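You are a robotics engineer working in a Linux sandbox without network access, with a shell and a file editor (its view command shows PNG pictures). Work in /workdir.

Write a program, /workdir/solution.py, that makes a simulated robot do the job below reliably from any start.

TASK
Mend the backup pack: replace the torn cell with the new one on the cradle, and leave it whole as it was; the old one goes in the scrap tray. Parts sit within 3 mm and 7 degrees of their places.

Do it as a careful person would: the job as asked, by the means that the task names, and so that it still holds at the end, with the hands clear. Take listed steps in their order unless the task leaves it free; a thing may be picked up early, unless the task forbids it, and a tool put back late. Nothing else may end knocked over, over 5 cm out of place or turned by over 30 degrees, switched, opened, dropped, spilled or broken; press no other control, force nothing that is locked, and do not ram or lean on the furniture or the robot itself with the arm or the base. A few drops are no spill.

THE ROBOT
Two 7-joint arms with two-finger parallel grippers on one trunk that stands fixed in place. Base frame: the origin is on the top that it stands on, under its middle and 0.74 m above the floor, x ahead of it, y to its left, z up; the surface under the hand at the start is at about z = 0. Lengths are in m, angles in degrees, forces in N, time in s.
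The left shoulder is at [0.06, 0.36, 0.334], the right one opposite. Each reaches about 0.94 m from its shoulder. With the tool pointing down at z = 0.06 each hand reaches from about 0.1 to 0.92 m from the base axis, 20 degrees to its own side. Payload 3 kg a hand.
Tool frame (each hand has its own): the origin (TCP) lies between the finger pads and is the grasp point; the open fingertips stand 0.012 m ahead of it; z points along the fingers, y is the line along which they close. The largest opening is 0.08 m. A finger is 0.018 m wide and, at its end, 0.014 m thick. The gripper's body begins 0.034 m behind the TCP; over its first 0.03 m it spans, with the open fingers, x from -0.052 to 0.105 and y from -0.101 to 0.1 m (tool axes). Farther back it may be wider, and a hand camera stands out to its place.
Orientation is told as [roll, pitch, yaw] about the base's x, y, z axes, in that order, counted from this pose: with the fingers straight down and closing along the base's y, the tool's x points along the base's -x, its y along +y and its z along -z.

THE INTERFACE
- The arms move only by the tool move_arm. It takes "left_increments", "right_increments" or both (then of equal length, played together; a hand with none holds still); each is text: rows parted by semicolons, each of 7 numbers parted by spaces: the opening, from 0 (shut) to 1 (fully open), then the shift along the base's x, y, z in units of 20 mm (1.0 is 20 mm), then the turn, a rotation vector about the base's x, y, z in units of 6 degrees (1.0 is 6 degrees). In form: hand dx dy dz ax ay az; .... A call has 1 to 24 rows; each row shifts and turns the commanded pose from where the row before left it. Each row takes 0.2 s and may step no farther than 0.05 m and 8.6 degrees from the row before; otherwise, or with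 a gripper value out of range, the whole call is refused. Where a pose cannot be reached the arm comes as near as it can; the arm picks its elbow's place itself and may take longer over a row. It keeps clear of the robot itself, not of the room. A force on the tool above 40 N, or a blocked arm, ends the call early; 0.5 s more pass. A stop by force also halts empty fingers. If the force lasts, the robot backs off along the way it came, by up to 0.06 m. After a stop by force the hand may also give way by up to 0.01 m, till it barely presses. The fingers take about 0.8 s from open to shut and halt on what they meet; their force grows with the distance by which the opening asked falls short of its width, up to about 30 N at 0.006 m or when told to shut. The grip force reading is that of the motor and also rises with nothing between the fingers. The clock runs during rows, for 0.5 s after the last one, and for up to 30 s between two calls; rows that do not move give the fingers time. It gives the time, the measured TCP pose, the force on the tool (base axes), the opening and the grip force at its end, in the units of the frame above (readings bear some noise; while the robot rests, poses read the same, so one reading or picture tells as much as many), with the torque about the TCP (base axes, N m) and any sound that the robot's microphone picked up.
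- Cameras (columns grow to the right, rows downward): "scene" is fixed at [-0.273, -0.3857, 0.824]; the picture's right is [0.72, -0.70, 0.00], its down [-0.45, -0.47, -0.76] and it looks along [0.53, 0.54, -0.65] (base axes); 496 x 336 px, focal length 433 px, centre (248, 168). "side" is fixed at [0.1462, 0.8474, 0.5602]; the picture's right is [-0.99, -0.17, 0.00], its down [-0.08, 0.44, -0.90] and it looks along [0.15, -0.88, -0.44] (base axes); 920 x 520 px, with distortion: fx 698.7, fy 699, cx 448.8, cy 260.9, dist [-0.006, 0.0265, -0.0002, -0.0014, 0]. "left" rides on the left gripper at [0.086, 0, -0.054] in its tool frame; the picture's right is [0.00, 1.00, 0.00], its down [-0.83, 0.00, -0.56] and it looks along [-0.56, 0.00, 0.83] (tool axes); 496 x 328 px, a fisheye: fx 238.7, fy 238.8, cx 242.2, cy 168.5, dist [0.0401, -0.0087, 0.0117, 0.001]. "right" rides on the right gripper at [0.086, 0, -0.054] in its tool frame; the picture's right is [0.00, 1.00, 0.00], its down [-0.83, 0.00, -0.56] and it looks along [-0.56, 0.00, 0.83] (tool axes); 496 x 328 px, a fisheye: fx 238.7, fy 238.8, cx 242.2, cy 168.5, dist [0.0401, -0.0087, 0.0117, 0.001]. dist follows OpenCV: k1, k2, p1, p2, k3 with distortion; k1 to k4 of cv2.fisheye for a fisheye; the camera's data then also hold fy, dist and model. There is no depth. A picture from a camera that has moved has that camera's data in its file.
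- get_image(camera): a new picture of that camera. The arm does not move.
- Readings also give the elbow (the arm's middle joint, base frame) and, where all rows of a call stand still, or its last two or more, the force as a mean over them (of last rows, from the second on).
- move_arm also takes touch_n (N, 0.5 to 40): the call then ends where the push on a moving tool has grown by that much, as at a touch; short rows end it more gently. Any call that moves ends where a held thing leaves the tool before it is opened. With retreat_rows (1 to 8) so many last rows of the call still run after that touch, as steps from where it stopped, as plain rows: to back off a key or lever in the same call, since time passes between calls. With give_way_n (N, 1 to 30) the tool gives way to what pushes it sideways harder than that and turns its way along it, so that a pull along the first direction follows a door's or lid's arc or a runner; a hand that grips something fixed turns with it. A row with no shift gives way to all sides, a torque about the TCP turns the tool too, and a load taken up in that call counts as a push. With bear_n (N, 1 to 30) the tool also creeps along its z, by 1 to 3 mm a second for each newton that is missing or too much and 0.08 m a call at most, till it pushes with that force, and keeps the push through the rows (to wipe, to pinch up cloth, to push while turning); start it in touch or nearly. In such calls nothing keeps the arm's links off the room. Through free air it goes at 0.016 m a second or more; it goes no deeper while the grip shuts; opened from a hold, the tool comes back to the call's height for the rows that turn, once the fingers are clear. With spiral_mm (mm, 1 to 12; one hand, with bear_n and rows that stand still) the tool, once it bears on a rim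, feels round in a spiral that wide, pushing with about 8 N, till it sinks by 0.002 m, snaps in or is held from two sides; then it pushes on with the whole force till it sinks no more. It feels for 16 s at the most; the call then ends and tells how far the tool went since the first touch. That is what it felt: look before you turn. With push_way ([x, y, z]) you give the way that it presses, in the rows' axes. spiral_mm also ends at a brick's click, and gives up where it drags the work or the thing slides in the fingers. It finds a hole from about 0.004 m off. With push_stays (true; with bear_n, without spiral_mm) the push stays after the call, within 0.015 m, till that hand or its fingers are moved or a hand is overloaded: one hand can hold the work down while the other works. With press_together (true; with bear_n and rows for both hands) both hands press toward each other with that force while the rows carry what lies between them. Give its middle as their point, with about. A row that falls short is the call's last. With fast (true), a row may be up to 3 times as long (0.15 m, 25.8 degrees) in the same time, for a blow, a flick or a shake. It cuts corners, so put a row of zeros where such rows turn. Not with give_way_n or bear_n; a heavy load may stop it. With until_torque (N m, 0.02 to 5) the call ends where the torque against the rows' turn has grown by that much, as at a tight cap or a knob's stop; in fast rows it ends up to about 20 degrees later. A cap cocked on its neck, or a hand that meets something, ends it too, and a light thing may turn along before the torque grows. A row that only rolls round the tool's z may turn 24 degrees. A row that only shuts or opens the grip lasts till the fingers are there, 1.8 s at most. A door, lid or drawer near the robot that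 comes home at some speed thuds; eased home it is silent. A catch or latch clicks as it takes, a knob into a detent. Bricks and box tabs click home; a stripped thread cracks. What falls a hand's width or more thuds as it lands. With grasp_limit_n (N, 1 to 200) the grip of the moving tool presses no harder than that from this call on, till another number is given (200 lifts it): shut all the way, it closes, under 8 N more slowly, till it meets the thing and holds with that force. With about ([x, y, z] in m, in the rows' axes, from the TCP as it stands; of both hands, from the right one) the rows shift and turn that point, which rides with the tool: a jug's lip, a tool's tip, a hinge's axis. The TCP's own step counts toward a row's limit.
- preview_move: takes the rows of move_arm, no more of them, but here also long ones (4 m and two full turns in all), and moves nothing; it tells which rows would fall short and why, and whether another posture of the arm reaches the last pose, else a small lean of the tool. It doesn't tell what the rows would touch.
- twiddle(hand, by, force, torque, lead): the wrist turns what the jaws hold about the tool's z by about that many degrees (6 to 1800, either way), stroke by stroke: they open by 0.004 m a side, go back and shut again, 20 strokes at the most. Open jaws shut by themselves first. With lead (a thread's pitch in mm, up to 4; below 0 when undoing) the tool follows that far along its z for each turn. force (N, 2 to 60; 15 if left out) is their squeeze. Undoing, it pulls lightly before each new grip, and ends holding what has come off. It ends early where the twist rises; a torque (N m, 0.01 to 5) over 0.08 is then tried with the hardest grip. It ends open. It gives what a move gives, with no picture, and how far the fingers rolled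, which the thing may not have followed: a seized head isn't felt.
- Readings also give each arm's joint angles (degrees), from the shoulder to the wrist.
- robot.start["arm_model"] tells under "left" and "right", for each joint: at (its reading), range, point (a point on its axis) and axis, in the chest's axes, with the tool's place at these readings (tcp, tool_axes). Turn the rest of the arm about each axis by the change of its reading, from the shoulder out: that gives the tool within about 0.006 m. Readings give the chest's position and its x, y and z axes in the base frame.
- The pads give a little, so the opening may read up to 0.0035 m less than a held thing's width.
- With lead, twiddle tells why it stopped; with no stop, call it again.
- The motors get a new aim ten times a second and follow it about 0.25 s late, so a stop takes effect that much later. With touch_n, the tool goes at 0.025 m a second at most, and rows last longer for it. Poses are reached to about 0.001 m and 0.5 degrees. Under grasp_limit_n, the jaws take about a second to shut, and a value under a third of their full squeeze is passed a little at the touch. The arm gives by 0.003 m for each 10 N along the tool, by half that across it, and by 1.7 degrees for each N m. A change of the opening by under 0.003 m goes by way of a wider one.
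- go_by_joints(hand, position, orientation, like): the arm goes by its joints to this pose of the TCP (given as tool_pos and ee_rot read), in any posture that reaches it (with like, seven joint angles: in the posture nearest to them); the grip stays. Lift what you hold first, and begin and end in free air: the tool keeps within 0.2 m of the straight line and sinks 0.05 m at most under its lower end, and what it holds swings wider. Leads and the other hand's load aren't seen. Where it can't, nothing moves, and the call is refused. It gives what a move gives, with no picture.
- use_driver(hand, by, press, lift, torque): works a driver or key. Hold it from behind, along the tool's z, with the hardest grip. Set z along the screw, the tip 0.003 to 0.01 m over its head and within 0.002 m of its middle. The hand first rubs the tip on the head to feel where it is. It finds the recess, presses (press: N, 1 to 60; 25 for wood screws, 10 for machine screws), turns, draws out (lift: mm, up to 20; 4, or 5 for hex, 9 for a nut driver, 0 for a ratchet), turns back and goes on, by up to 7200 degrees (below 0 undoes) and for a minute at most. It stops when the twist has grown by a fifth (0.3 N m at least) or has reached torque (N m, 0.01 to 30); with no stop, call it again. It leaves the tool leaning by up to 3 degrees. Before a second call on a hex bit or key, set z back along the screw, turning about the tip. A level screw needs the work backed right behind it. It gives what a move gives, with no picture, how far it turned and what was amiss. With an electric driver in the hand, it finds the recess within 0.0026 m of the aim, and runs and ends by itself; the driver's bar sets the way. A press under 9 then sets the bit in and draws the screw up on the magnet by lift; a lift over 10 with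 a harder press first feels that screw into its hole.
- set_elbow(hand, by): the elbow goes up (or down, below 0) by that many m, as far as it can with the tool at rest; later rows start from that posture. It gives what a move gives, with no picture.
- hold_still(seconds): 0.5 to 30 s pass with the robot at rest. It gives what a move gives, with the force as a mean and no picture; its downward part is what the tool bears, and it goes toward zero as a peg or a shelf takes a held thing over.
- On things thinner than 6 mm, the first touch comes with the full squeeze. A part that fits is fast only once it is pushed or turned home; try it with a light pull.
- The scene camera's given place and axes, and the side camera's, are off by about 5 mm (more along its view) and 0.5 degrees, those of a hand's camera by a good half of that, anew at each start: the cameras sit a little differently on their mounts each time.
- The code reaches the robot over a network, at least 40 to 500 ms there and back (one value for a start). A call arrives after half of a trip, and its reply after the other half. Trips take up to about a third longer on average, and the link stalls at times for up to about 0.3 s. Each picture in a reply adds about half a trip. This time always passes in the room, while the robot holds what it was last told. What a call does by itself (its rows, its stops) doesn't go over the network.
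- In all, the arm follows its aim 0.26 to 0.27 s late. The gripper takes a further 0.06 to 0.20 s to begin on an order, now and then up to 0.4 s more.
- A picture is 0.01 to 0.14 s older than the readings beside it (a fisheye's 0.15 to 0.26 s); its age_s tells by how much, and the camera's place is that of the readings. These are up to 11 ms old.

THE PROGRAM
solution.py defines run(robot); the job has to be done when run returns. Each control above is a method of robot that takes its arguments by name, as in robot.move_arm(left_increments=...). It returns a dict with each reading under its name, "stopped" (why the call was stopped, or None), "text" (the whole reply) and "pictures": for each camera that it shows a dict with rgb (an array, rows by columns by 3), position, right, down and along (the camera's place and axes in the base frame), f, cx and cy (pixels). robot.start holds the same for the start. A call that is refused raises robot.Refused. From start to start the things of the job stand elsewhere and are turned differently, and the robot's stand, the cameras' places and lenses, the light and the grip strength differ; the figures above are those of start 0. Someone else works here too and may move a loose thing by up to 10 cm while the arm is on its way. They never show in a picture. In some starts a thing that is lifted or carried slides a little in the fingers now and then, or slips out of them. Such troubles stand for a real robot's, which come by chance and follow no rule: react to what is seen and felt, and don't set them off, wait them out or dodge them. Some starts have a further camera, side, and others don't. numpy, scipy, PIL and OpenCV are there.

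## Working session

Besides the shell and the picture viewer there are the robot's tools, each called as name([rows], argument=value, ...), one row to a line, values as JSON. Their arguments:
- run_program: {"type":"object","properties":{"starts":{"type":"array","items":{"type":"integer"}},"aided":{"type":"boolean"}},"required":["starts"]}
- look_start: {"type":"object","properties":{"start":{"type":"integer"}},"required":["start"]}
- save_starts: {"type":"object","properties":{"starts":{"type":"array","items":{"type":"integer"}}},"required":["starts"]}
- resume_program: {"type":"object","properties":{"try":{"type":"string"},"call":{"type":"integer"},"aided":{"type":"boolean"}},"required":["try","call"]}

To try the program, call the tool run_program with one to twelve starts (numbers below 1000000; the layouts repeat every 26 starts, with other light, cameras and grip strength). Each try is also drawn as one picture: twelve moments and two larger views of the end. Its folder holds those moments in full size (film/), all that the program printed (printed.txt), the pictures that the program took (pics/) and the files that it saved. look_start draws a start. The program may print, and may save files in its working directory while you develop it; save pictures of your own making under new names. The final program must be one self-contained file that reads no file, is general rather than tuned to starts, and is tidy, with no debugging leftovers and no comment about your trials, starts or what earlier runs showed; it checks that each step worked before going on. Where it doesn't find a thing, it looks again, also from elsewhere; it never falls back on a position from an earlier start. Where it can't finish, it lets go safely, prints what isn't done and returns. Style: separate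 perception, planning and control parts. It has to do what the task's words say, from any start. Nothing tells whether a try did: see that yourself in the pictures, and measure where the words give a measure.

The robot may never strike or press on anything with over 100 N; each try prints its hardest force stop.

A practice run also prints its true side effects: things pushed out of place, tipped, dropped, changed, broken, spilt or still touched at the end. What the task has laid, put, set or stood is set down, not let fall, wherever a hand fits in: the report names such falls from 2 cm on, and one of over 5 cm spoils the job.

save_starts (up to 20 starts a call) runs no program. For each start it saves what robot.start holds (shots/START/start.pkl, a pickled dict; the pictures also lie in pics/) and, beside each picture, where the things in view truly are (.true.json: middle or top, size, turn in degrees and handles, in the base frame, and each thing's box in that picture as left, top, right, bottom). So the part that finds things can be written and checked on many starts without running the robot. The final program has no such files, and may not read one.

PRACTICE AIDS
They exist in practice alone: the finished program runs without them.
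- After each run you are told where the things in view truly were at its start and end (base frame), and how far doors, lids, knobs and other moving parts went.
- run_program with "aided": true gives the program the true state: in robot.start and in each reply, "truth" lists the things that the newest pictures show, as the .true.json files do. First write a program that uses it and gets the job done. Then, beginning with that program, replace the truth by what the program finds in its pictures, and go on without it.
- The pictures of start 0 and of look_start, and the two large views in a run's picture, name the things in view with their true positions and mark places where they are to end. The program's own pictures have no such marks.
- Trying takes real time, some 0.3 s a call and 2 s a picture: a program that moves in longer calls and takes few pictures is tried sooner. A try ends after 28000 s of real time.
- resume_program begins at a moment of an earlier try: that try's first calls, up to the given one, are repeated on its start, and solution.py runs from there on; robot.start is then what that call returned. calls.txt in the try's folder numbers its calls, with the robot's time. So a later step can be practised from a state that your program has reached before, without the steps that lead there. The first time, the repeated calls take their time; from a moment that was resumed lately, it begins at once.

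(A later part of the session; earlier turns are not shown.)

```bash
cd /workdir && cat src/g_task.py
```

```text
# ======================================================================================
# The task
# ======================================================================================

ATTEMPTS = 8
LOOK_HEIGHT = 0.05      # over a grip, for the last look at a thing
HOVER_HEIGHT = 0.012    # over a seat, for the last look at how a thing is held
PUSH_FORCE = 22.0       # the most that a part is pushed home with
SEARCH_STEPS = ((0, 0), (0, 0), (1, 0), (-1, 0), (0, 0.8), (0, -0.8), (2, 0), (-2, 0))  # mm, round a seat
OUTLOOKS = (            # pairs of high poses over the bench: x, y toward the other arm, z, pitch, yaw
    ((0.42, -0.06, 0.36, 30, 0), (0.36, 0.16, 0.35, 32, 15)),
    ((0.45, 0.26, 0.4, 25, 50), (0.27, 0.08, 0.34, 35, 0)),
    ((0.5, -0.28, 0.4, 35, 0), (0.6, 0.0, 0.42, 30, 0)))
FINGER_ROOM = (         # round a thing: the opening beyond its width, and the fingers' gap to its neighbours
    (0.014, 0.002), (0.005, 0.0005), (0.005, -0.004))


class GiveUp(Exception):
    """The job can't be finished."""


class Job:
    def __init__(self, robot):
        self.right, self.left = Arm(robot, "right"), Arm(robot, "left")
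        self.arm = None
        self.lid, self.board = new_lid(), new_board()
        self.clips = [new_clip("near clip"), new_clip("far clip")]
        self.torn_cell, self.new_cell = new_cell("torn cell", torn=True), new_cell("new cell")
        self.cells = [new_cell(f"cell {number + 1}") for number in range(len(CELL_OFFSETS))]
        self.pack, self.tray, self.cradle, self.leaflet = new_pack(), new_tray(), new_cradle(), new_leaflet()
        self.covers = [self.lid, self.board, *self.clips]
        self.scene = Scene([self.leaflet, *self.covers, self.pack, self.tray, self.cradle, self.torn_cell, self.new_cell,
                            *self.cells], [self.right.shape, self.left.shape])
        self.mat = None
        self.blocked = []   # places on the mat where something was in the way

    def steps(self):
        return [("look over the bench", self.get_ready),
                *[(f"take off the {part.name}", partial(self.take_off, part)) for part in self.covers],
                ("find the torn cell", self.find_torn_cell),
                ("put the torn cell in the scrap tray", self.scrap_torn_cell),
                *[(f"fit the {part.name}", partial(self.fit, part)) for part in (self.new_cell, *self.covers[::-1])]]

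    # ---- Getting about ---------------------------------------------------------------

    def use(self, arm):
        """One arm works at a time; the other is turned out of its way."""
        if arm is not self.arm:
            (self.left if arm is self.right else self.right).swing_to(REST_BEARING)
            self.arm = arm
            arm.swing_to(WORK_BEARING)

    def way_to(self, hand, then=()):
        """A way that is clear of the things on the bench, and that the robot says it can take; or None."""
        arm = self.arm
        if distance(arm.aim, arm.pose) > 0.004 or angle_between(arm.aim, arm.pose) > 1.5:
            arm.aim = arm.pose
        ways = self.scene.routes(arm.shape, arm.pose, hand, max(arm.width, arm.opening), arm.load)
        return next((way for way in itertools.islice(ways, 6) if arm.can_follow([*way, *then])), None)

    def can_get_to(self, hand):
        return self.way_to(raised(hand, LOOK_HEIGHT), then=[hand]) is not None

    def go_to(self, hand):
        arm, way = self.arm, self.way_to(hand)
        if way is None:
            raise Mishap("there is no clear way")
        if not arm.follow(way, step=0.025 if arm.load else 0.035) or distance(arm.pose, hand) > 0.015:
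            raise Mishap("the hand fell short of where it was sent")

    # ---- Looking ---------------------------------------------------------------------

    def look_from(self, hands, most=None):
        """Pictures from those of the hand's poses that it can get to."""
        arm, views = self.arm, []
        if not arm.load:
            arm.opening = FULL_OPENING
        for hand in hands:
            if len(views) != most and arm.shape.reaches(hand) and self.scene.clear(
                    arm.shape, hand, max(arm.width, arm.opening), arm.load, 0.015, 0.015):
                with suppress(Mishap):
                    self.go_to(hand)
                    views.append(arm.look())
        return views

    def look_down_on(self, pose, height, most=2):
        """Pictures of a place from so high above it, and from different sides."""
        eye = self.arm.camera.mount[:3, 3]
        views = []
        for side in (0.045, -0.045)[:most]:
            turns = [make_pose(pitch=pitch, yaw=self.arm.shape.sign * yaw)
                     for pitch in (28, 12) for yaw in (0, 45, 90, 135, 180, -45)]
            place = np.array([pose[0, 3], pose[1, 3] + side * (most > 1), height])
            views += self.look_from([shifted(turn, place + (0, 0, up) - transform(turn, eye))
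                                     for up in (0, 0.06) for turn in turns], most=1)
        return views

    def look_over_bench(self, outlook=OUTLOOKS[0]):
        sign = self.arm.shape.sign
        return self.look_from([make_pose((x, sign * y, z), 0, pitch, sign * yaw) for x, y, z, pitch, yaw in outlook])

    def survey(self, views):
        """Notes where the things round the pack stand."""
        for thing in (self.leaflet, self.tray, self.cradle):
            pose = search(views, thing, [thing.rest_z])
            if pose is not None:
                thing.pose = pose

    def find_pack(self):
        """Finds the closed pack, and corrects the camera by it; gives the pictures from on high."""
        views = []
        for outlook in OUTLOOKS:
            views += self.look_over_bench(outlook)
            pose = search(views, self.lid, [LID_Z])
            if pose is None:
                continue
            self.lid.pose = pose if pose[1, 0] > 0 else pose @ HALF_TURN
            self.pack.pose = at_height(self.lid.pose, 0)
            learn_white(views, self.lid)
            self.survey(views)
            close = self.look_from([make_pose(pose[:3, 3] + (0, 0, 0.07), 0, pitch, self.arm.shape.sign * yaw)
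                                    for pitch, yaw in ((10, 0), (0, 90), (10, 175), (0, 135), (0, 45))], most=3)
            pose = calibrate(close, self.lid) if len(close) > 1 else None
            if pose is not None:
                self.lid.pose, self.pack.pose = pose, at_height(pose, 0)
                return views
        raise GiveUp("the pack is nowhere to be seen")

    def get_ready(self):
        for arm in (self.left, self.right):
            arm.follow([at_height(arm.aim, SWING_Z)])
        views = []
        for arm in (self.left, self.right):
            self.use(arm)
            views += self.find_pack()
        self.survey(views)
        self.mat = FreeMat(views, self.pack)
        self.lid.seat, self.board.seat = self.lid.pose, raised(self.pack.pose, BOARD_Z)
        for clip, offset in zip(self.clips, CLIP_OFFSETS):
            clip.seat = self.pack.pose @ make_pose((0, offset, CLIP_Z))
        for cell, offset in zip(self.cells, CELL_OFFSETS):
            cell.seat = self.pack.pose @ make_pose((offset, 0, CELL_Z), yaw=90)
        for part in self.covers + self.cells:
            part.pose = part.seat
        for thing in (self.tray, self.cradle):
            if thing.pose is None:
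                self.find_again(thing)
        self.new_cell.pose = raised(self.cradle.pose, CELL_Z)
        self.find_again(self.new_cell)

    def lookalikes(self, thing):
        """The things that it must not be mistaken for. No cell in the scrap tray passes for the new one."""
        return [other for other in self.scene.others(thing)
                if other.body.colour == thing.body.colour or (thing, other) == (self.new_cell, self.tray)]

    def find_again(self, thing):
        """Seeks a thing that may lie anyhow: first near where it was, then on the whole bench."""
        taken = self.lookalikes(thing)
        for outlook in (None, *OUTLOOKS):
            last = search_anyhow(self.look_over_bench(outlook), thing, None, taken) if outlook else thing.pose
            for height in () if last is None else (0.22, 0.17):
                pose = search_anyhow(self.look_down_on(last, height), thing, last, taken)
                if pose is not None:
                    thing.pose = pose
                    return
        raise Mishap(f"the {thing.name} is nowhere to be seen")

    def is_still_there(self, thing):
        """Looks from where the hand is and notes the thing's pose; tells whether that is as thought."""
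        known, view, taken = thing.pose, self.arm.look(), self.lookalikes(thing)
        pose = best_fit([view], thing, either_way(thing, [known]), LYING, taken=taken)
        if pose is not None and distance(pose, known) < 0.006 and angle_between(pose, known) < 6:
            thing.pose = pose
            return True
        self.find_again(thing)
        return False

    def find_torn_cell(self):
        for height in (0.17, 0.2, 0.15):
            views = self.look_down_on(self.pack.pose, height)
            slot = find_torn_slot(views, self.torn_cell, [cell.seat for cell in self.cells]) if views else None
            if slot is not None:
                self.torn_cell.pose = self.torn_cell.seat = self.new_cell.seat = slot
                next(cell for cell in self.cells if cell.is_in_seat(slot)).pose = None
                return
        raise GiveUp("no one cell stands out as torn")

    def check_hold(self):
        """Measures how the load lies in the fingers now."""
        load = self.arm.load
        hold = measure_hold(self.arm.look(), load.thing, load.hold)
        if hold is not None:
            load.hold = hold

    # ---- Picking up ------------------------------------------------------------------

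    def first_goal(self, arm, load, goals, preview=False):
        """The first of the goals at which the arm can put down what it holds like that."""
        for goal in goals:
            margin = MARGIN if load.thing.is_in_seat(goal) else 0.009
            if self.scene.workable(arm.shape, load, goal, load.opening_at(goal), margin, 0.002):
                if not preview or self.can_get_to(goal @ inverse(load.hold)):
                    return goal
        return None

    def grips(self, thing, pose, goals=None, room=FINGER_ROOM[0]):
        """Each arm and hold that can pick the thing up at the pose and, if given, bring it to a goal."""
        arms = sorted((self.right, self.left), key=lambda arm: arm is not self.arm)
        for arm, hold in itertools.product(arms, holds_for(thing)):
            load = Load(thing, hold)
            if self.scene.workable(arm.shape, load, pose, load.opening_at(pose, room[0]), MARGIN, room[1]):
                if goals is None or self.first_goal(arm, Load(thing, squared(thing, hold)), goals) is not None:
                    yield arm, load

    def choose_grip(self, thing, goals):
        """Calls up the arm that gets at the thing best; gives the hold and the opening to come down with."""
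        for room, wanted in itertools.product(FINGER_ROOM, (goals, None)):
            for arm, load in self.grips(thing, thing.pose, wanted, room):
                self.use(arm)
                arm.opening = FULL_OPENING
                if self.can_get_to(thing.pose @ inverse(load.hold)):
                    return load, load.opening_at(thing.pose, room[0])
        raise Mishap(f"no hand gets at the {thing.name}")

    def pick_up(self, thing, goals):
        for _ in range(4):
            load, opening = self.choose_grip(thing, goals())
            self.go_to(raised(thing.pose @ inverse(load.hold), LOOK_HEIGHT))
            if self.is_still_there(thing):
                break
        else:
            raise Mishap(f"the {thing.name} can't be pinned down")
        arm, hand, width = self.arm, thing.pose @ inverse(load.hold), load.width()
        arm.set_fingers(opening)
        arm.follow([arm.aim_for(raised(hand, 0.022))], step=0.015)
        arm.settle(raised(hand, 0.022), tolerance=0.0004 if opening - width < 0.008 else 0.0008)
        if arm.lower_to(hand[2, 3], touch=10) > 0.003:
            raise Mishap(f"the fingers met something on their way to the {thing.name}")
        arm.set_fingers(0)
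        if not width - 0.004 < arm.width < width + 0.003:
            self.let_go(opening + 0.003)
            raise Mishap(f"the fingers didn't close on the {thing.name}")
        arm.load = Load(thing, squared(thing, inverse(arm.pose) @ thing.pose))
        arm.rise(0.016, step=0.004)
        arm.rise(0.03, step=0.015)
        self.check_hold()

    # ---- Putting down ----------------------------------------------------------------

    def hand_for(self, goal):
        return goal @ inverse(self.arm.load.hold)

    def let_go(self, opening):
        self.arm.release(opening)
        self.arm.rise(0.016, step=0.004)
        self.arm.rise(LOOK_HEIGHT - 0.016)

    def set_down(self, goal):
        """Lowers the load till it rests at the goal, and lets go."""
        arm, thing = self.arm, self.arm.load.thing
        self.check_hold()
        arm.follow([arm.aim_for(raised(self.hand_for(goal), 0.035))], step=0.015)
        if arm.lower_to(self.hand_for(goal)[2, 3] + 0.007, touch=3.5, within=0.003) > 0.003:
            self.blocked.append((goal, 0.02))
            raise Mishap(f"something is in the way of the {thing.name}")
        arm.lower(0.017, touch=2.5)
        arm.lower_to(self.hand_for(goal)[2, 3], touch=3, within=0.003)
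        resting = flat(thing.pose, goal[2, 3])
        self.let_go(arm.width + 0.014)
        thing.pose = resting

    def push_home(self, goal):
        """One try at lowering the load into its seat; tells whether it went home."""
        arm, thing = self.arm, self.arm.load.thing
        hand = self.hand_for(goal)
        arm.settle(at_height(hand, arm.pose[2, 3]))
        free_force = arm.force[2]
        arm.sounds.clear()
        arm.lower(arm.pose[2, 3] - hand[2, 3] - 0.001, touch=8)
        for _ in range(12):
            push, lack = arm.force[2] - free_force, arm.pose[2, 3] - hand[2, 3]
            if arm.sounds[-1:] == ["snap"] or (thing.round and push > 6 and lack < 0.0015):
                return True
            if push > PUSH_FORCE or lack < -0.004:
                break
            arm.play([raised(arm.aim, -0.0012)])
        return False

    def seat(self, goal):
        """Puts the load in its seat and looks whether it sits there."""
        arm, thing = self.arm, self.arm.load.thing
        hover = HOVER_HEIGHT + 0.008 * thing.round
        self.go_to(raised(self.hand_for(goal), LOOK_HEIGHT + 0.01))
        self.check_hold()
        arm.follow([arm.aim_for(raised(self.hand_for(goal), LOOK_HEIGHT))])
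        if arm.lower_to(self.hand_for(goal)[2, 3] + hover, touch=4, within=0.003) > 0.003:
            arm.rise(0.006)
        for step in SEARCH_STEPS:
            self.check_hold()
            if not suits_seat(arm.load):
                break
            if self.push_home(goal @ nudge((*step, 0, 0, 0, 0))):
                self.let_go(max(arm.load.opening_at(goal), arm.width + 0.0035))
                return self.sits_home(thing)
            arm.rise(self.hand_for(goal)[2, 3] + hover - arm.aim[2, 3], step=0.005)
        raise Mishap(f"the {thing.name} doesn't go home")

    def sits_home(self, thing):
        self.arm.set_fingers(FULL_OPENING)
        pose = best_fit([self.arm.look()], thing, [thing.seat], (3, 3, 1, 1, 3, 3))
        if pose is None:
            self.find_again(thing)
        else:
            thing.pose = levelled(thing, pose)
        fast = thing.round or self.arm.sounds[-1:] == ["snap"]
        return fast and distance(thing.pose, thing.seat) < 0.0028 and angle_between(thing.pose, thing.seat) < 4

    def park(self, goal):
        self.go_to(raised(self.hand_for(goal), LOOK_HEIGHT))
        self.set_down(goal)
        return True

    def put_in_tray(self, goal):
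        self.go_to(raised(self.hand_for(goal), LOOK_HEIGHT + 0.01))
        if not self.is_still_there(self.tray):
            return False
        self.set_down(goal)
        self.arm.set_fingers(FULL_OPENING)
        self.is_still_there(self.torn_cell)
        self.is_still_there(self.tray)
        return lies_in(self.torn_cell, self.torn_cell.pose, self.tray) and tilt_of(self.torn_cell.pose) < 8

    # ---- Moving a thing, with another attempt after each mishap -----------------------

    def parking(self, thing, near):
        """Places to lay a thing that leave room for the fingers and, if it is tall, for the hand."""
        gripped = [(part.pose, part.width / 2 + 0.025) for part in self.covers if part is not thing]
        worked_at = [(other.pose, 0.085 if thing is self.lid else 0.05)
                     for other in (self.pack, self.tray, self.cradle) if other.pose is not None]
        return parking_goals(thing, self.scene, self.mat, self.right.shape, near, gripped + worked_at + self.blocked)

    def move(self, thing, goals, put):
        """Brings the thing to one of the goals. Where one grip can't do it, it is gripped anew on the mat."""
        trouble = f"the {thing.name} doesn't stay where it is put"
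        for attempt in range(ATTEMPTS):
            try:
                if not self.arm.load:
                    if attempt:
                        self.find_again(thing)
                    self.pick_up(thing, goals)
                goal = self.first_goal(self.arm, self.arm.load, goals(), preview=True)
                if goal is None:
                    self.set_aside(thing, goals())
                elif put(goal):
                    return
            except Mishap as mishap:
                trouble = str(mishap)
                print(f"Trying again: {trouble}.")
                self.back_off()
        raise GiveUp(trouble)

    def set_aside(self, thing, goals):
        arm = self.arm
        spots = (spot for spot in self.parking(thing, thing.seat)
                 if self.first_goal(arm, arm.load, [spot]) is not None and next(self.grips(thing, spot, goals), None))
        spot = self.first_goal(arm, arm.load, spots, preview=True)
        if spot is None:
            raise Mishap(f"there is no place for the {thing.name}")
        self.park(spot)

    def back_off(self):
        with suppress(Mishap):
            self.arm.rise(max(0.01, 0.13 - self.arm.aim[2, 3]), step=0.012)

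    def thrifty_spot(self, parts, choices=25):
        """A place for the first of the parts that leaves places for all the others; None if none does."""
        part, *later = parts
        load, known, tried = Load(part, next(holds_for(part))), part.pose, []
        for spot in self.parking(part, self.pack.pose):
            if len(tried) == choices:
                break
            if (any(distance(spot, other) < 0.04 for other in tried)
                    or all(self.first_goal(arm, load, [spot]) is None for arm in (self.right, self.left))):
                continue
            part.pose = spot
            leaves_room = not later or self.thrifty_spot(later, choices=1) is not None
            part.pose = known
            if leaves_room:
                return spot
            tried.append(spot)
        return None

    def take_off(self, part):
        if part.two_ended:  # it has to go back the same way round
            self.find_again(part)
            if part.pose[:3, 0] @ part.seat[:3, 0] < 0:
                part.seat = part.seat @ HALF_TURN
            part.pose = part.seat
        spot = self.thrifty_spot(self.covers[self.covers.index(part):] + [self.new_cell])

        def goals():
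            spots = self.parking(part, self.pack.pose)
            return sorted(spots, key=lambda other: spot is None or not np.allclose(other, spot))

        self.move(part, goals, self.park)

    def scrap_torn_cell(self):
        self.move(self.torn_cell, lambda: tray_goals(self.torn_cell, self.tray), self.put_in_tray)

    def fit(self, part):
        self.move(part, partial(seat_goals, part), self.seat)

    def stand_clear(self):
        """Sets down what is still held, and takes the hand away."""
        arm = self.arm
        if arm and arm.load:
            with suppress(Mishap):
                thing = arm.load.thing
                spot = self.first_goal(arm, arm.load, self.parking(thing, thing.pose), preview=True)
                if spot is not None:
                    self.park(spot)
        with suppress(Mishap):
            if arm and arm.load:
                arm.lower(arm.pose[2, 3], touch=3)
                self.let_go(arm.width + 0.008)
        if arm:
            arm.rise(max(0.0, 0.33 - arm.aim[2, 3]))


def run(robot):
    job = Job(robot)
    steps = job.steps()
    try:
        while steps:
            steps[0][1]()
            steps.pop(0)
    except (GiveUp, Mishap, robot.Refused) as trouble:
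        print(f"Stopped: {trouble}. Not done: {'; '.join(name for name, _ in steps)}.")
    else:
        print("The new cell is in, the pack is closed and the torn cell lies in the scrap tray.")
    with suppress(robot.Refused):
        job.stand_clear()
```

```bash
cd /workdir && cat src/c_vision.py src/d_search.py
```

```text
# ======================================================================================
# Perception: pictures and outlines
# ======================================================================================

COLOURS = {  # hue, saturation and value, once the lid's top counts as white
    "white": ((0, 360), (0.0, 0.2), (0.5, 9.0)),
    "black": ((0, 360), (0.0, 0.5), (0.0, 0.56)),
    "grey": ((0, 360), (0.0, 0.25), (0.2, 9.0)),
    "green": ((95, 170), (0.17, 1.0), (0.14, 9.0)),
    "yellow": ((35, 72), (0.35, 1.0), (0.25, 9.0)),
    "red": ((-35, 20), (0.4, 1.0), (0.2, 9.0)),
    "blue": ((207, 240), (0.33, 1.0), (0.22, 9.0)),
    "mat": ((188, 207), (0.24, 1.0), (0.25, 9.0)),
}

TONES = {  # what falls on the way out of a thing of that colour, and by how much at least
    "white": (lambda r, g, b: np.minimum(r, b), 0.07),
    "black": (lambda r, g, b: -np.maximum(r, b), 0.08),
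    "green": (lambda r, g, b: g - np.maximum(r, b), 0.03),
    "yellow": (lambda r, g, b: np.minimum(r, g) - 0.8 * b, 0.06),
    "red": (lambda r, g, b: r - g, 0.10),
    "blue": (lambda r, g, b: b - 0.95 * g, 0.04),
}


@dataclass
class Camera:
    """What has been learnt of a hand's camera: its pose in the hand's frame, and its colour cast."""
    mount: np.ndarray = None
    white: np.ndarray = None


class View:
    """One picture of a hand's fisheye camera."""

    def __init__(self, picture, camera, hand, opening):
        self.raw = picture["rgb"].astype(np.float32)
        self.camera, self.hand, self.opening = camera, hand, opening
        self.focal = np.array([picture["f"], picture["fy"]])
        self.centre = np.array([picture["cx"], picture["cy"]])
        self.lens = np.append(np.asarray(picture["dist"])[::-1], 1.0)
        if camera.mount is None:
            given = make_pose(picture["position"])
            axes = np.column_stack([picture["right"], picture["down"], picture["along"]])
            given[:3, :3] = Rotation.from_matrix(axes).as_matrix()
            camera.mount = inverse(hand) @ given
        self.balance()

    def balance(self):
        white = self.camera.white
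        if white is None:
            paleness = self.raw.min(2)
            white = np.median(self.raw[paleness >= np.percentile(paleness, 80)], 0)
        self.rgb = self.raw / white.astype(np.float32)
        self.hsv = cv2.cvtColor(cv2.GaussianBlur(self.rgb, (0, 0), 0.7), cv2.COLOR_RGB2HSV)
        self.masks = {}

    @property
    def pose(self):
        return self.hand @ self.camera.mount

    @property
    def eye(self):
        return self.pose[:3, 3]

    def mask(self, colour):
        """1 where the picture has the colour, or one of several parted by spaces."""
        if colour not in self.masks:
            hue, saturation, value = np.moveaxis(self.hsv, 2, 0)
            found = np.zeros(hue.shape, bool)
            for (h0, h1), (s0, s1), (v0, v1) in (COLOURS[name] for name in colour.split()):
                found |= (((hue - h0) % 360 <= h1 - h0) & (s0 <= saturation) & (saturation <= s1)
                          & (v0 <= value) & (value <= v1))
            self.masks[colour] = found.astype(np.float32)
        return self.masks[colour]

    def project(self, points, mount_step=None):
        pose = self.pose if mount_step is None else self.pose @ mount_step
        local = transform(inverse(pose), points)
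        across = np.maximum(np.hypot(local[..., 0], local[..., 1]), 1e-9)
        angle = np.arctan2(across, local[..., 2])
        scale = angle * np.polyval(self.lens, angle ** 2) / across
        return local[..., :2] * scale[..., None] * self.focal + self.centre

    def rays(self, pixels):
        flat = (np.asarray(pixels, float) - self.centre) / self.focal
        angles = np.linspace(0, 1.5, 600)
        angle = np.interp(np.linalg.norm(flat, axis=-1), angles * np.polyval(self.lens, angles ** 2), angles)
        local = np.concatenate([unit(flat) * np.sin(angle)[..., None], np.cos(angle)[..., None]], -1)
        return local @ self.pose[:3, :3].T

    def on_level(self, pixels, z):
        """Where the pixels' rays meet the level plane at height z."""
        rays = self.rays(pixels)
        return self.eye + rays * ((z - self.eye[2]) / np.minimum(rays[..., 2], -1e-3))[..., None]

    def in_picture(self, points):
        pixels = self.project(points)
        framed = np.all((pixels > 3) & (pixels < np.array(self.raw.shape[1::-1]) - 4), -1)
        return framed & (np.linalg.norm((pixels - self.centre) / self.focal, axis=-1) < 1.1)

    def shows(self, points):
        """Whether each point is in the picture and not behind a finger."""
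        shown = self.in_picture(points)
        to_hand = inverse(self.hand)
        eye, local = transform(to_hand, self.eye), transform(to_hand, points)
        for box in finger_boxes(self.opening):
            shown &= ~box.hides(eye, local, margin=0.002)
        return shown


def sample(image, pixels):
    """The image's values at the pixels, which may have any shape (..., 2)."""
    flat = np.asarray(pixels, np.float32)
    flat = flat.reshape(-1, flat.shape[-2] if flat.ndim > 2 else 1, 2)
    values = cv2.remap(image, flat, None, cv2.INTER_LINEAR, borderMode=cv2.BORDER_REPLICATE)
    return values.reshape(np.shape(pixels)[:-1] + image.shape[2:])


@dataclass
class Edges:
    """Points of a thing's outline, and where one picture has the edges that go with them."""
    view: View
    points: np.ndarray
    pixels: np.ndarray
    normals: np.ndarray
    sought: int

    def misses(self, pose, mount_step=None):
        pixels = self.view.project(transform(pose, self.points), mount_step)
        return np.sum((pixels - self.pixels) * self.normals, -1)


def find_edges(view, solid, others, pose, reach):
    """Seeks the solid's outline within so many pixels of where the pose puts it."""
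    eye = transform(inverse(pose), view.eye)
    points, ways, inward = solid.outline(eye)
    shown = view.shows(transform(pose, points))
    for other in others:
        shown &= ~other.hides(eye, points, margin=-0.0004)
    points, ways, inward = points[shown], ways[shown], inward[shown]
    if not len(points):
        return Edges(view, points, np.zeros((0, 2)), np.zeros((0, 2)), 0)
    pixels = view.project(transform(pose, points))
    normals = unit(view.project(transform(pose, points + 0.0005 * ways)) - pixels)[:, ::-1] * (1, -1)
    inward = view.project(transform(pose, points + 0.0005 * inward)) - pixels
    normals *= -np.sign(np.sum(normals * inward, -1, keepdims=True))

    def across(image, offsets):
        return sample(image, pixels[:, None] + offsets[..., None] * normals[:, None])

    offsets = np.arange(-reach - 2.5, reach + 2.6, 0.5)
    tone, least = TONES[solid.colour]
    tones = tone(*np.moveaxis(across(view.rgb, offsets), 2, 0))
    falls = ndimage.correlate1d(tones, -np.sign(np.arange(-4, 5)) / 4, axis=1) / least
    peaks = (falls > 1) & (falls >= ndimage.maximum_filter1d(falls, 5, axis=1))
    merit = np.where(peaks, np.minimum(falls / 3, 1) - 0.3 * np.abs(offsets) / reach, 0)[:, 5:-5]
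    found, offset = merit.max(1) > 0, offsets[5:-5][merit.argmax(1)]
    for _ in range(2):  # the edge lies where the colour is half way from inside to outside
        colours = across(view.rgb, offset[:, None] + np.arange(-2.75, 2.8, 0.5))
        inside, outside = colours[:, :2].mean(1, keepdims=True), colours[:, -2:].mean(1, keepdims=True)
        step = inside - outside
        share = np.sum((colours[:, 2:-2] - outside) * step, -1) / np.maximum(np.sum(step * step, -1), 1e-6)
        offset = offset - 2 + 0.5 * np.clip(share, 0, 1).sum(1)
    pixels = pixels + offset[:, None] * normals
    return Edges(view, points[found], pixels[found], normals[found], len(points))


def all_edges(views, solids, pose, reach):
    return [find_edges(view, solid, [other for other in solids if other is not solid], pose, reach)
            for view in views for solid in solids if solid.colour]


@dataclass
class Fit:
    pose: np.ndarray
    share: float    # of the outline in view that was found where the pose puts it
    count: float    # points found there


def fit_outline(views, solids, guess, slack, reaches=(14, 8, 4, 2), mount_slack=(0,) * 6):
    """Moves the guessed pose till the outline meets the pictures' edges.

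    slack tells how far the guess may be off along and about its axes, in mm and degrees.
    With mount_slack the camera's place on its mount is corrected as well.
    """
    slack = np.append(slack, mount_slack).astype(float)
    free = slack > 0
    camera = views[0].camera
    mount, pose, step = camera.mount, guess, np.zeros(12)
    for reach in reaches:
        edges = [e for e in all_edges(views, solids, pose, reach) if len(e.points)]
        if not edges:
            return Fit(guess, 0.0, 0)
        back, scale = inverse(camera.mount) @ mount, max(0.4, reach / 5)

        def residuals(values):
            step[free] = values
            moved, mount_step = guess @ nudge(step[:6]), back @ nudge(step[6:])
            misses = np.concatenate([e.misses(moved, mount_step) for e in edges])
            return np.append(scale * np.sign(misses) * np.sqrt(np.log1p((misses / scale) ** 2)), values / slack[free])

        step[free] = least_squares(residuals, step[free], method="lm", ftol=1e-4, max_nfev=150).x
        pose, camera.mount = guess @ nudge(step[:6]), mount @ nudge(step[6:])
    edges = all_edges(views, solids, pose, 2)
    count = sum(float(np.sum(np.exp(-(e.misses(pose) / 1.5) ** 2))) for e in edges)
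    return Fit(pose, count / max(1, sum(e.sought for e in edges)), count)


# ======================================================================================
# Perception: finding things
# ======================================================================================

class BenchMap:
    """The pictures' colours laid out on level planes over a part of the bench."""

    def __init__(self, views, low, high, step):
        self.views, self.low, self.step = views, np.asarray(low, float), step
        self.grid = np.stack(np.meshgrid(*(np.arange(a, b, step) for a, b in zip(low, high)), indexing="ij"), -1)
        self.levels, self.layers = {}, {}

    def layer(self, colour, z):
        """How far each place at that height has the colour, from -1 to 1; 0 where none shows it."""
        z = round(z / self.step) * self.step
        if z not in self.levels:
            points = np.dstack([self.grid, np.full(self.grid.shape[:2], z)])
            self.levels[z] = [(view, view.project(points), view.in_picture(points)) for view in self.views]
        if (colour, z) not in self.layers:
            votes = sum((2 * sample(view.mask(colour), pixels) - 1) * shown for view, pixels, shown in self.levels[z])
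            self.layers[colour, z] = votes / np.maximum(1, sum(shown for _, _, shown in self.levels[z]))
        return self.layers[colour, z]

    def score(self, probes, pose):
        """For each place of a thing turned like the pose: how well its probes meet their colours."""
        rows, columns = self.grid.shape[:2]
        total = np.zeros((rows, columns))
        for colour, points, weight in probes:
            for point in transform(pose, points):
                i, j = np.round(point[:2] / self.step).astype(int)
                if abs(i) < rows and abs(j) < columns:
                    total[max(0, -i):rows - max(0, i), max(0, -j):columns - max(0, j)] += (
                        self.layer(colour, point[2])[max(0, i):rows + min(0, i), max(0, j):columns + min(0, j)]
                        * (weight / len(points)))
        return total


def rim_points(solid, outward):
    """Points round a solid's top face, so far outside its edge."""
    half = np.maximum(solid.half[:2] + outward, 0)
    ring = [(x, y) for x in np.linspace(-1, 1, 7) for y in np.linspace(-1, 1, 5) if max(abs(x), abs(y)) == 1]
    top = solid.half[2] * (0.5 if isinstance(solid, Rod) else 1.0)
    return np.c_[np.array(ring) * half, np.full(len(ring), top)] + solid.centre


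def colour_share(views, colour, points):
    """The share of the points in view that have the colour; 0 if none is in view."""
    values = np.concatenate([sample(view.mask(colour), view.project(points))[view.shows(points)] for view in views])
    return float(values.mean()) if len(values) else 0.0


def likeness(views, thing, pose):
    """How well the thing's colours show where the pose puts them, and not round it; 0 to 1."""
    eye = transform(inverse(pose), views[-1].eye)
    body, *marks = [colour_share(views, solid.colour, transform(pose, solid.face(eye)))
                    for solid in thing.solids if solid.colour]
    around = colour_share(views, thing.body.colour, transform(pose, rim_points(thing.body, 0.007)))
    return min(1.0, body / 0.4) * min(1.0, 0.5 + min(marks, default=1.0)) * min(1.0, 1.4 - around)


def candidates(views, thing, z, low, high, most=4):
    """Rough poses at which the pictures have a patch of the thing's colour and shape."""
    body = thing.body
    step = float(np.clip(min(body.half[:2]) / 8, 0.004, 0.006))
    probes = [(body.colour, rim_points(body, -1.5 * step), 1.0), (body.colour, rim_points(body, 0.006 + step), -0.8)]
    bench = BenchMap(views, low, high, step)
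    yaws = np.arange(-45, 46, 3.0) if thing.rest_pitch else np.arange(0, 180, 5.0)
    scores = np.array([bench.score(probes, make_pose((0, 0, z), 0, thing.rest_pitch, yaw)) for yaw in yaws])
    best, poses = scores.max(0), []
    while len(poses) < most and best.max() > 0.35:
        place = np.unravel_index(best.argmax(), best.shape)
        yaw = yaws[scores[(slice(None), *place)].argmax()]
        poses.append(make_pose((*bench.grid[place], z), 0, thing.rest_pitch, yaw))
        best[np.linalg.norm(bench.grid - bench.grid[place], axis=-1) < 0.6 * body.half[0]] = -9
    return poses


LYING = (8, 8, 0, 0, 0, 5)       # slack of a thing that lies level at a known height
ANYHOW = (8, 8, 8, 10, 10, 5)
HELD = (4, 0.5, 2, 0.5, 5, 0.7)  # the pads let it slide and turn only in their plane


def best_fit(views, thing, guesses, slack, reaches=(8, 4, 2), taken=()):
    """The pose that suits the pictures best, from any of the guesses and not where one of the taken things is."""
    slack = np.multiply(slack, (1, 1, 1, not thing.round, 1, 1))
    best, best_merit = None, 0.33
    for guess in guesses:
        fit = fit_outline(views, thing.solids, guess, slack, reaches)
        if fit.count >= 25 and fit.share > best_merit and not any(lies_in(thing, fit.pose, other) for other in taken):
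            merit = fit.share * likeness(views, thing, fit.pose)
            if merit > best_merit + 0.03:
                best, best_merit = fit.pose, merit
    return best


def either_way(thing, poses):
    return poses + [pose @ HALF_TURN for pose in poses if thing.two_ended]


def search(views, thing, heights, slack=LYING, around=None, taken=()):
    """Seeks a thing near a place, or on the whole bench; None if it isn't there."""
    if not views:
        return None
    low, high = ((0.0, -0.5), (0.8, 0.6)) if around is None else (around[:2, 3] - 0.25, around[:2, 3] + 0.25)
    guesses = [pose for z in heights for pose in candidates(views, thing, z, low, high, 4 + len(taken))]
    pose = best_fit(views, thing, either_way(thing, guesses), slack, taken=taken)
    if pose is not None and not thing.two_ended and thing.pose is not None and pose[:3, 0] @ thing.pose[:3, 0] < 0:
        pose = pose @ HALF_TURN
    return pose


def search_anyhow(views, thing, around, taken):
    """Seeks a thing that may lie askew on top of others."""
    pose = search(views, thing, thing.rest_z + np.array([0, 0.008, 0.026, 0.042]), ANYHOW, around, taken)
    if pose is None:
        return None
    pose = levelled(thing, pose)
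    if pose[2, 3] < thing.rest_z + 0.003 and tilt_of(pose) < 8:
        return fit_outline(views, thing.solids, flat(pose, thing.rest_z), LYING, (4, 2)).pose
    return pose


def measure_hold(view, thing, expected):
    """The held thing's pose in the hand's frame, or None if the picture doesn't show it."""
    steps = sorted(itertools.product((0, -3, 3, -7, 7), (0, -4), (0, -5, 5, -12, 12)), key=np.linalg.norm)
    guesses = [view.hand @ nudge((x, 0, z, 0, pitch, 0)) @ expected for x, z, pitch in steps]
    slack = np.abs(expected[:3, :3].T) @ np.reshape(HELD, (2, 3)).T
    pose = best_fit([view], thing, guesses, slack.T.ravel(), reaches=(6, 3, 2))
    return None if pose is None else levelled(thing, inverse(view.hand) @ pose)


def learn_white(views, lid):
    """Takes the camera's colour cast from the lid's top."""
    points = transform(lid.pose, rim_points(lid.solids[0], -0.015))
    views[0].camera.white = np.median(np.vstack([sample(v.raw, v.project(points))[v.shows(points)] for v in views]), 0)
    for view in views:
        view.balance()


def calibrate(views, lid):
    """Corrects the camera's mount by views of the closed lid from several sides; gives the lid's pose."""
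    fit = fit_outline(views, lid.solids, lid.pose, LYING, (20, 14, 8, 4, 2), mount_slack=(4, 4, 6, 0.5, 0.5, 0.5))
    return fit.pose if fit.share > 0.55 else None


def find_torn_slot(views, cell, slots):
    """The pose of the slot whose cell shows bare metal, with x to its plus end; None if unclear."""
    bare = [np.mean([colour_share([view], "grey", transform(slot, cell.solids[-1].face(transform(inverse(slot), view.eye))))
                     for view in views]) for slot in slots]
    second, first = np.sort(bare)[-2:]
    slot = slots[int(np.argmax(bare))]
    marks = np.array([(x, y, 0.008) for x in (cell.solids[1].centre[0], CONTACT_X) for y in (-0.003, 0, 0.003)])
    plus, minus = (colour_share(views, "red", transform(slot, marks * (end, 1, 1))) for end in (1, -1))
    if first - second < 0.2 or abs(plus - minus) < 0.3:
        return None
    return slot if plus > minus else slot @ make_pose(yaw=180)


class FreeMat:
    """How far each place lies from anything that isn't bare mat round the pack."""
    STEP = 0.005

    def __init__(self, views, pack):
        bench = BenchMap(views, (0.0, -0.5), (0.8, 0.7), self.STEP)
        points = np.dstack([bench.grid, np.zeros(bench.grid.shape[:2])])
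        bare = np.any([(sample(view.mask("mat"), view.project(points)) > 0.5) & view.shows(points) for view in views], 0)
        patches, _ = ndimage.label(ndimage.binary_opening(ndimage.median_filter(bare, 3), iterations=2))
        near = np.linalg.norm(bench.grid - pack.pose[:2, 3], axis=-1) < 0.2
        self.low, self.room = bench.low, ndimage.distance_transform_edt(np.isin(patches, patches[near & (patches > 0)]))

    def margin(self, points):
        index = np.clip(np.round((points[..., :2] - self.low) / self.STEP).astype(int), 0, np.array(self.room.shape) - 1)
        return self.STEP * self.room[index[..., 0], index[..., 1]]
```

```bash
cd /workdir && cat build.sh ed.py dev.py ev.sh sh.sh t11.py; ls; cat harness.py 2>/dev/null | head -120
```

```text
#!/bin/bash
# build.sh [final | extra files...]
cd /workdir
if [ "$1" = final ]; then cat src/*.py > solution.py; else cat src/*.py harness.py "$@" > solution.py; fi
python -m py_compile solution.py && wc -l solution.py
import re
def sub(f,a,b,n=1):
    p='/workdir/src/'+[x for x in __import__('os').listdir('/workdir/src') if x.startswith(f)][0] if len(f)==1 else f
    s=open(p).read(); assert s.count(a)>=1,('missing',f,a[:60]); assert n==0 or s.count(a)==n,('count',s.count(a),a[:60]); open(p,'w').write(s.replace(a,b))
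def block(f,start,end,new):
    p='/workdir/src/'+[x for x in __import__('os').listdir('/workdir/src') if x.startswith(f)][0] if len(f)==1 else f
    s=open(p).read(); assert s.count(start)==1,('start',s.count(start),start); i=s.index(start); j=len(s) if end is None else s.index(end,i+1); open(p,'w').write(s[:i]+new+s[j:])
import pickle,json,glob,numpy as np
def layout(s):
    o={}
    for f in glob.glob(f'/workdir/shots/{s%26}/pics/*.true.json'):
        for t in json.load(open(f))['things']: o[t['name']]=t
    for f in glob.glob(f'/workdir/runs/008_start{s}/x_*.pkl'):
        for t in pickle.load(open(f,'rb'))['truth'] or []: o.setdefault(t['name'],t)
    return o
import cv2,os,sys
def source(upto='z'):
    return ''.join(open(f).read() for f in sorted(glob.glob('/workdir/src/*.py')) if os.path.basename(f)[0]<=upto)
exec(compile(source(),'lib','exec'),globals())
def load(f,cam):
    d=pickle.load(open(f,'rb')); v=View(d['pic'],cam,make_pose(d['p'],*d['rpy']),d['w']); v.truth=d.get('truth'); v.file=f; return v
def draw(v,items=(),sc=2,fingers=False,txt=None):
    im=cv2.resize(v.raw[:,:,::-1].astype(np.uint8),None,fx=sc,fy=sc,interpolation=cv2.INTER_CUBIC)
    P=lambda p:tuple(int(x) for x in np.clip(np.round((p+.5)*sc-.5),-9999,9999))
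    for solids,pose in items:
        for s in solids:
            pts,_,_=s.outline(transform(inverse(pose),v.eye))
            for p in v.project(transform(pose,pts)): cv2.circle(im,P(p),1,(0,0,255),-1)
        for e in all_edges([v],solids,pose,2):
            for p in e.pixels: cv2.circle(im,P(p),1,(0,255,0),-1)
    if fingers:
        for b in finger_boxes(v.opening):
            for p in v.project(transform(v.hand,b.surface(0.002))): cv2.circle(im,P(p),0,(255,0,255),-1)
    im=np.ascontiguousarray(im[::-1,::-1])
    cv2.putText(im,txt or v.file[-28:],(5,16),0,.5,(0,0,255),2)
    return im
def sheet(ims,cols,out='/workdir/v/a.png'):
    ims=list(ims)
    while len(ims)%cols: ims.append(ims[0]*0)
    cv2.imwrite(out,np.vstack([np.hstack(ims[i:i+cols]) for i in range(0,len(ims),cols)]))
def fmt(p): return '[%.1f %.1f %.1f | %.1f %.1f %.1f]'%(*(p[:3,3]*1000),*angles_of(p))
STARTS=(0,1,2,5,8,11,15,17,19,21,24,25)
def calib(s,h):
    c=np.array(layout(s)['pack lid']['centre'])
    cam=Camera(); vs=[load(f'/workdir/runs/008_start{s}/x_{h}{n}.pkl',cam) for n in('c0','c1','c2','s0')]
    g=make_pose([c[0],c[1],.079],yaw=90)
    cam.white=np.median(sample(vs[3].raw,vs[3].project(transform(g,[[x,y,-.015] for x in(-.07,-.05,.05,.07) for y in(-.04,-.03,.03,.04)]))),0)
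    for v in vs: v.balance()
    fit_outline(vs[:3],new_lid().solids,g,(10,10,0,0,0,3),mount_slack=(4,4,6,.5,.5,.5))
    return cam
def rv(run,n,cam=None):
    d=pickle.load(open(glob.glob(f'/workdir/runs/{run}/v{n:03d}.pkl')[0],'rb')); d['pic']['rgb']=cv2.imdecode(d['pic']['rgb'],1)
    v=View(d['pic'],cam or Camera(d['mount'],d['white']),d['hand'],d['w']); v.d=d; v.file=f'{run} v{n}'; return v
class Fake_:
    def __init__(s,start): s.start=start
def mkjob(run,n,mat=None):
    s=int(run.split('start')[1])%26
    j=Job(Fake_(pickle.load(open(f'/workdir/shots/{s}/start.pkl','rb')))); v=rv(run,n)
    for t in j.scene.things: t.pose=v.d['poses'].get(t.name); t.seat=v.d['seats'].get(t.name)
    j.arm=getattr(j,v.d['arm']); j.arm.pose=j.arm.aim=v.hand; j.arm.width=v.opening; j.arm.camera=v.camera
    if mat: j.mat=FreeMat([rv(run,k) for k in mat],j.pack)
    return j,v
def why(scene,shape,hand,opening,load=None):
    c,r=shape.spheres(hand); tips=np.vstack([b.centre+b.half*CORNERS for b in finger_boxes(opening)])
    sets=[('arm',c,r),('hand',transform(hand,HAND_POINTS),0),('tips',transform(hand,tips),0)]
    if load: sets.append(('load',transform(hand@load.hold,load.thing.surface),0))
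    out=[]
    for i,o in enumerate(scene.fixed+[t for t in scene.things if t.pose is not None and not(load and t is load.thing)]):
        for n,p,rr in sets:
            g=o.gap(p)-rr
            if g.min()<0.004: out.append('%s-%s[%d] %.0f'%(getattr(o,'name',i),n,g.argmin(),g.min()*1000))
    return out
def wire(v,items,sc=4,box=None,col=(0,255,255)):
    im=cv2.resize(np.clip((v.raw[:,:,::-1]/255)**.6*255,0,255).astype(np.uint8),None,fx=sc,fy=sc,interpolation=cv2.INTER_CUBIC); allp=[]
    for solids,pose in items:
        for s in solids:
            eye=transform(inverse(pose),v.eye)
            if isinstance(s,Rod): 
                for p in (v.project(transform(pose,s.outline(eye)[0]))+.5)*sc-.5: cv2.circle(im,tuple(p.round().astype(int)),1,col,-1); allp.append(p[None])
                continue
            for a,b,f,g in s.edges():
                if f@(eye-a)>0 or g@(eye-a)>0:
                    p=(v.project(transform(pose,np.linspace(a,b,12)))+.5)*sc-.5; allp.append(p); cv2.polylines(im,[np.clip(p,-9999,9999).round().astype(np.int32)],False,col,1)
    if box:
        c=np.vstack(allp); c=((c.min(0)+c.max(0))/2); im=cv2.getRectSubPix(im,box,tuple(float(round(x))+.5 for x in c))
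    return np.ascontiguousarray(im[::-1,::-1])
#!/bin/bash
# ev.sh runprefix : unusual events
for d in /workdir/runs/$1*; do echo "== $(basename $d)"; grep -E "\*\*|!!|is_still_there -> False|push_home -> False|sits_home -> False|measure_hold.*None|Error" $d/log.txt | grep -vE "TOUCH$|\*\* heard: (pop|snap)$|TOUCH \| heard: snap$" | sed -E 's/ +/ /g; s/ r\[[^]]*\]//; s/; the commanded pose is now the measured one//' | cut -c1-${3:-170} | head -${2:-6}; done
#!/bin/bash
# sh.sh run from to : log lines between calls
awk -v a=$2 -v b=$3 '{n=substr($2,2)+0; if(n>=a&&n<=b)print}' /workdir/runs/$1/log.txt | sed -E 's/ +/ /g' | grep -vE "LOOK v[0-9]+( TRUE )?$|> (use|is_still_there|sits_home)" | cut -c1-${4:-200}
# offline whole plan on recorded overviews
from dev import *
import time
S=lambda p:None if p is None else '(%.0f %.0f %.0f)'%(p[0,3]*1000,p[1,3]*1000,yaw_of(p))
H=lambda g:None if g is None else g[0].name[0]+str(np.round(angles_of(inverse(g[1].hold))).astype(int)).replace('  ',' ').replace('  ',' ')
for run in sys.argv[1:]:
    j,v=mkjob(run,10); j.arm=j.right
    hi=[k for k in range(10) if rv(run,k).hand[2,3]>.3]; vs=[rv(run,k,rv(run,k+3-(k-1 in hi)).camera) for k in hi]; j.mat=FreeMat(vs,j.pack)
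    for c,o in zip(j.cells,CELL_OFFSETS): c.pose=c.seat=j.pack.pose@make_pose((o,0,CELL_Z),yaw=-90)
    n=j.new_cell; n.pose=raised(j.cradle.pose,CELL_Z)
    out=run[-7:]; t=time.time()
    for c in j.covers:
        sp=j.thrifty_spot(j.covers[j.covers.index(c):]+[j.new_cell]); out+='!'*(sp is None); goals=j.parking(c,j.pack.pose) if sp is None else [sp]; g=next(j.grips(c,c.pose,goals),None)
        if g: c.pose=j.first_goal(g[0],g[1],goals)
        out+=f' {H(g)}{S(c.pose)}'
    j.torn_cell.pose=j.torn_cell.seat=j.cells[1].seat; j.cells[1].pose=None
    out+=' torn'+str(H(next(j.grips(j.torn_cell,j.torn_cell.pose,tray_goals(j.torn_cell,j.tray)),None))); j.torn_cell.pose=None
    for fl in(0,180):
        n.seat=j.torn_cell.seat@make_pose(yaw=fl); out+=' new'+str(H(next(j.grips(n,n.pose,seat_goals(n)),None)))
    print(out,'any',H(next(j.grips(n,n.pose),None)),'%.1fs'%(time.time()-t))
__pycache__
build.sh
crop.py
dev.py
e1.py
e2.py
e3.py
e4.py
e5.py
e6.py
ed.py
ev.sh
harness.py
lg.sh
lst.py
m.py
mont.py
pics
pl.sh
probe1.py
runs
sh.sh
shots
solution.py
src
src_v1
start0
t1.py
t10.py
t11.py
t2.py
t3.py
t4.py
t5.py
t6.py
t7.py
t8.py
t9.py
t_col.py
v
xlib.py


# ---------------- DEV HARNESS ----------------
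import pickle as _pk, traceback as _tb, time as _tm, inspect as _ins
_LOG=open('log.txt','w'); _S=dict(n=0,call=0,clock=0,depth=0,job=None)
def _f(x):
    if isinstance(x,np.ndarray) and x.shape==(4,4): return '[%.1f %.1f %.1f|%.1f %.1f %.1f]'%(*(x[:3,3]*1000),*angles_of(x))
    if isinstance(x,(Thing,Arm)): return x.name
    if isinstance(x,View): return 'v%d'%x.n
    if isinstance(x,Load): return 'hold'+_f(x.hold)
    if isinstance(x,(float,np.floating)): return '%.4g'%x
    if isinstance(x,(list,tuple)): return '('+','.join(map(_f,x[:6]))+')'
    if callable(x): return '.'
    return str(x)[:60]
def _log(t): _LOG.write('%6.1f #%d %s%s\n'%(_S['clock'],_S['call'],' '*_S['depth'],t)); _LOG.flush()
def _wrap(fn,name,pre=True,skip=0):
    def w(*a,**k):
        d=name+'('+', '.join(map(_f,a[skip:]))+')'
        if pre: _log('> '+d)
        _S['depth']+=1; t=_tm.process_time()
        try: r=fn(*a,**k)
        except Exception as e:
            if not getattr(e,'_l',0): _log('!! %s in %s: %s'%(type(e).__name__,name,e)); e._l=1
            raise
        finally: _S['depth']-=1
        t=_tm.process_time()-t
        if r is not None or not pre: _log('= '+(name if pre else d)+' -> '+_f(r)+(' cpu %.1f'%t if t>1 and not pre else ''))
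        return r
    return w
for _n in 'use find_again is_still_there pick_up set_down push_home seat sits_home park put_in_tray move set_aside stand_clear get_ready'.split(): setattr(Job,_n,_wrap(getattr(Job,_n),_n,True,1))
Job.choose_grip=_wrap(Job.choose_grip,'choose_grip',False,1)
for _n in 'search_anyhow search measure_hold calibrate find_torn_slot'.split(): globals()[_n]=_wrap(globals()[_n],_n,False)
_bf=best_fit
def best_fit(views,thing,guesses,*a,**k):
    r=_bf(views,thing,guesses,*a,**k)
    p=r if r is not None else (guesses[0] if guesses else None)
    if p is not None: _log('fit %s %s n=%d %s share %.2f like %.2f'%(_f(views),thing.name,len(guesses),_f(r),fit_outline(views,thing.solids,p,LYING,()).share,likeness(views,thing,p)))
    return r
class _Robot:
    def __init__(s,r): s.r=r; s.start=r.start; s.Refused=r.Refused
    def __getattr__(s,name):
        def call(**k):
            d=getattr(s.r,name)(**k); _S['call']+=1; _S['clock']=d.get('clock',_S['clock']); s.last=d
            h='left' if 'left_increments' in k or 'left' in (k.get('hand'),k.get('camera')) else 'right'
            ex=[l for l in d['text'].split('\n') if not l.startswith(('left_','right_','left joints','right joints','chest','clock','stops so','hardest press of base, trunk or arm so far: 0 ','truth'))]
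            if name=='preview_move':
                if 'fall short' in d['text']: _log('preview: '+d['text'][:200])
            elif name!='get_image':
                _log('. %s n%d %s p%s r%s F%s w%.1f %s'%(h[0],k.get(h+'_increments','').count(';')+1,'T' if 'touch_n' in k else '',np.round(np.array(d[h+'_tool_pos'])*1000,1).tolist(),d[h+'_ee_rot'],d[h+'_wrist_force'],d[h+'_gripper_width']*1000,('** '+' | '.join(ex).replace("the force on the tool changed by as much as was asked; the commanded pose now lies on the row's line, as far along as the tool got",'TOUCH')[:330]) if ex else ''))
            return d
        return call
_look=Arm.look
def _look2(s):
    _S['arm']=s
    v=_look(s); v.n=_S['n']; _S['n']+=1; d=s.robot.last; j=_S['job']
    pic=dict(d['pictures'][s.name]); pic['rgb']=cv2.imencode('.png',pic['rgb'])[1]
    _pk.dump(dict(pic=pic,hand=v.hand,w=v.opening,arm=s.name,mount=s.camera.mount,white=s.camera.white,truth=d.get('truth'),call=_S['call'],poses={t.name:t.pose for t in j.scene.things},seats={t.name:t.seat for t in j.scene.things}),open('v%03d.pkl'%v.n,'wb'))
    tr=''
    if d.get('truth'): tr=' TRUE '+'; '.join('%s %s y%s t%s'%(t['name'],t['centre'],t['yaw'],t['tilt']) for t in d['truth'] if 'centre' in t and np.linalg.norm(np.array(t['centre'][:2])-v.hand[:2,3])<0.012)
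    _log('LOOK v%d%s'%(v.n,tr)); return v
Arm.look=_look2
_init=Job.__init__
def _init2(s,r): _S['job']=s; _init(s,r)
Job.__init__=_init2
_run=run
def run(robot):
    try: _run(_Robot(robot))
    except Exception: _log(_tb.format_exc()); print(_tb.format_exc()[-700:])
    _log('END cpu %.0f'%_tm.process_time())
```

```bash
cd /workdir && ls runs/012_start17 | head -20; ls runs/012_start17/film; ls runs
```

```text
calls.txt
film
film.png
log.txt
pics
printed.txt
solution.py
v000.pkl
v001.pkl
v002.pkl
v003.pkl
v004.pkl
v005.pkl
v006.pkl
v007.pkl
v008.pkl
v009.pkl
v010.pkl
v011.pkl
v012.pkl
00_0s.png
01_27s.png
02_44s.png
03_71s.png
04_91s.png
05_120s.png
06_148s.png
07_184s.png
08_217s.png
09_273s.png
10_325s.png
11_387s.png
003_start0
004_start0
005_start0
006_start0
007_start0
008_start0
008_start1
008_start11
008_start15
008_start17
008_start19
008_start2
008_start21
008_start24
008_start25
008_start5
008_start8
009_start0
010_start1
010_start2
010_start3
010_start4
010_start5
010_start6
010_start7
010_start8
011_start7
012_start10
012_start11
012_start12
012_start13
012_start14
012_start15
012_start16
012_start17
012_start18
012_start19
012_start20
012_start9
```

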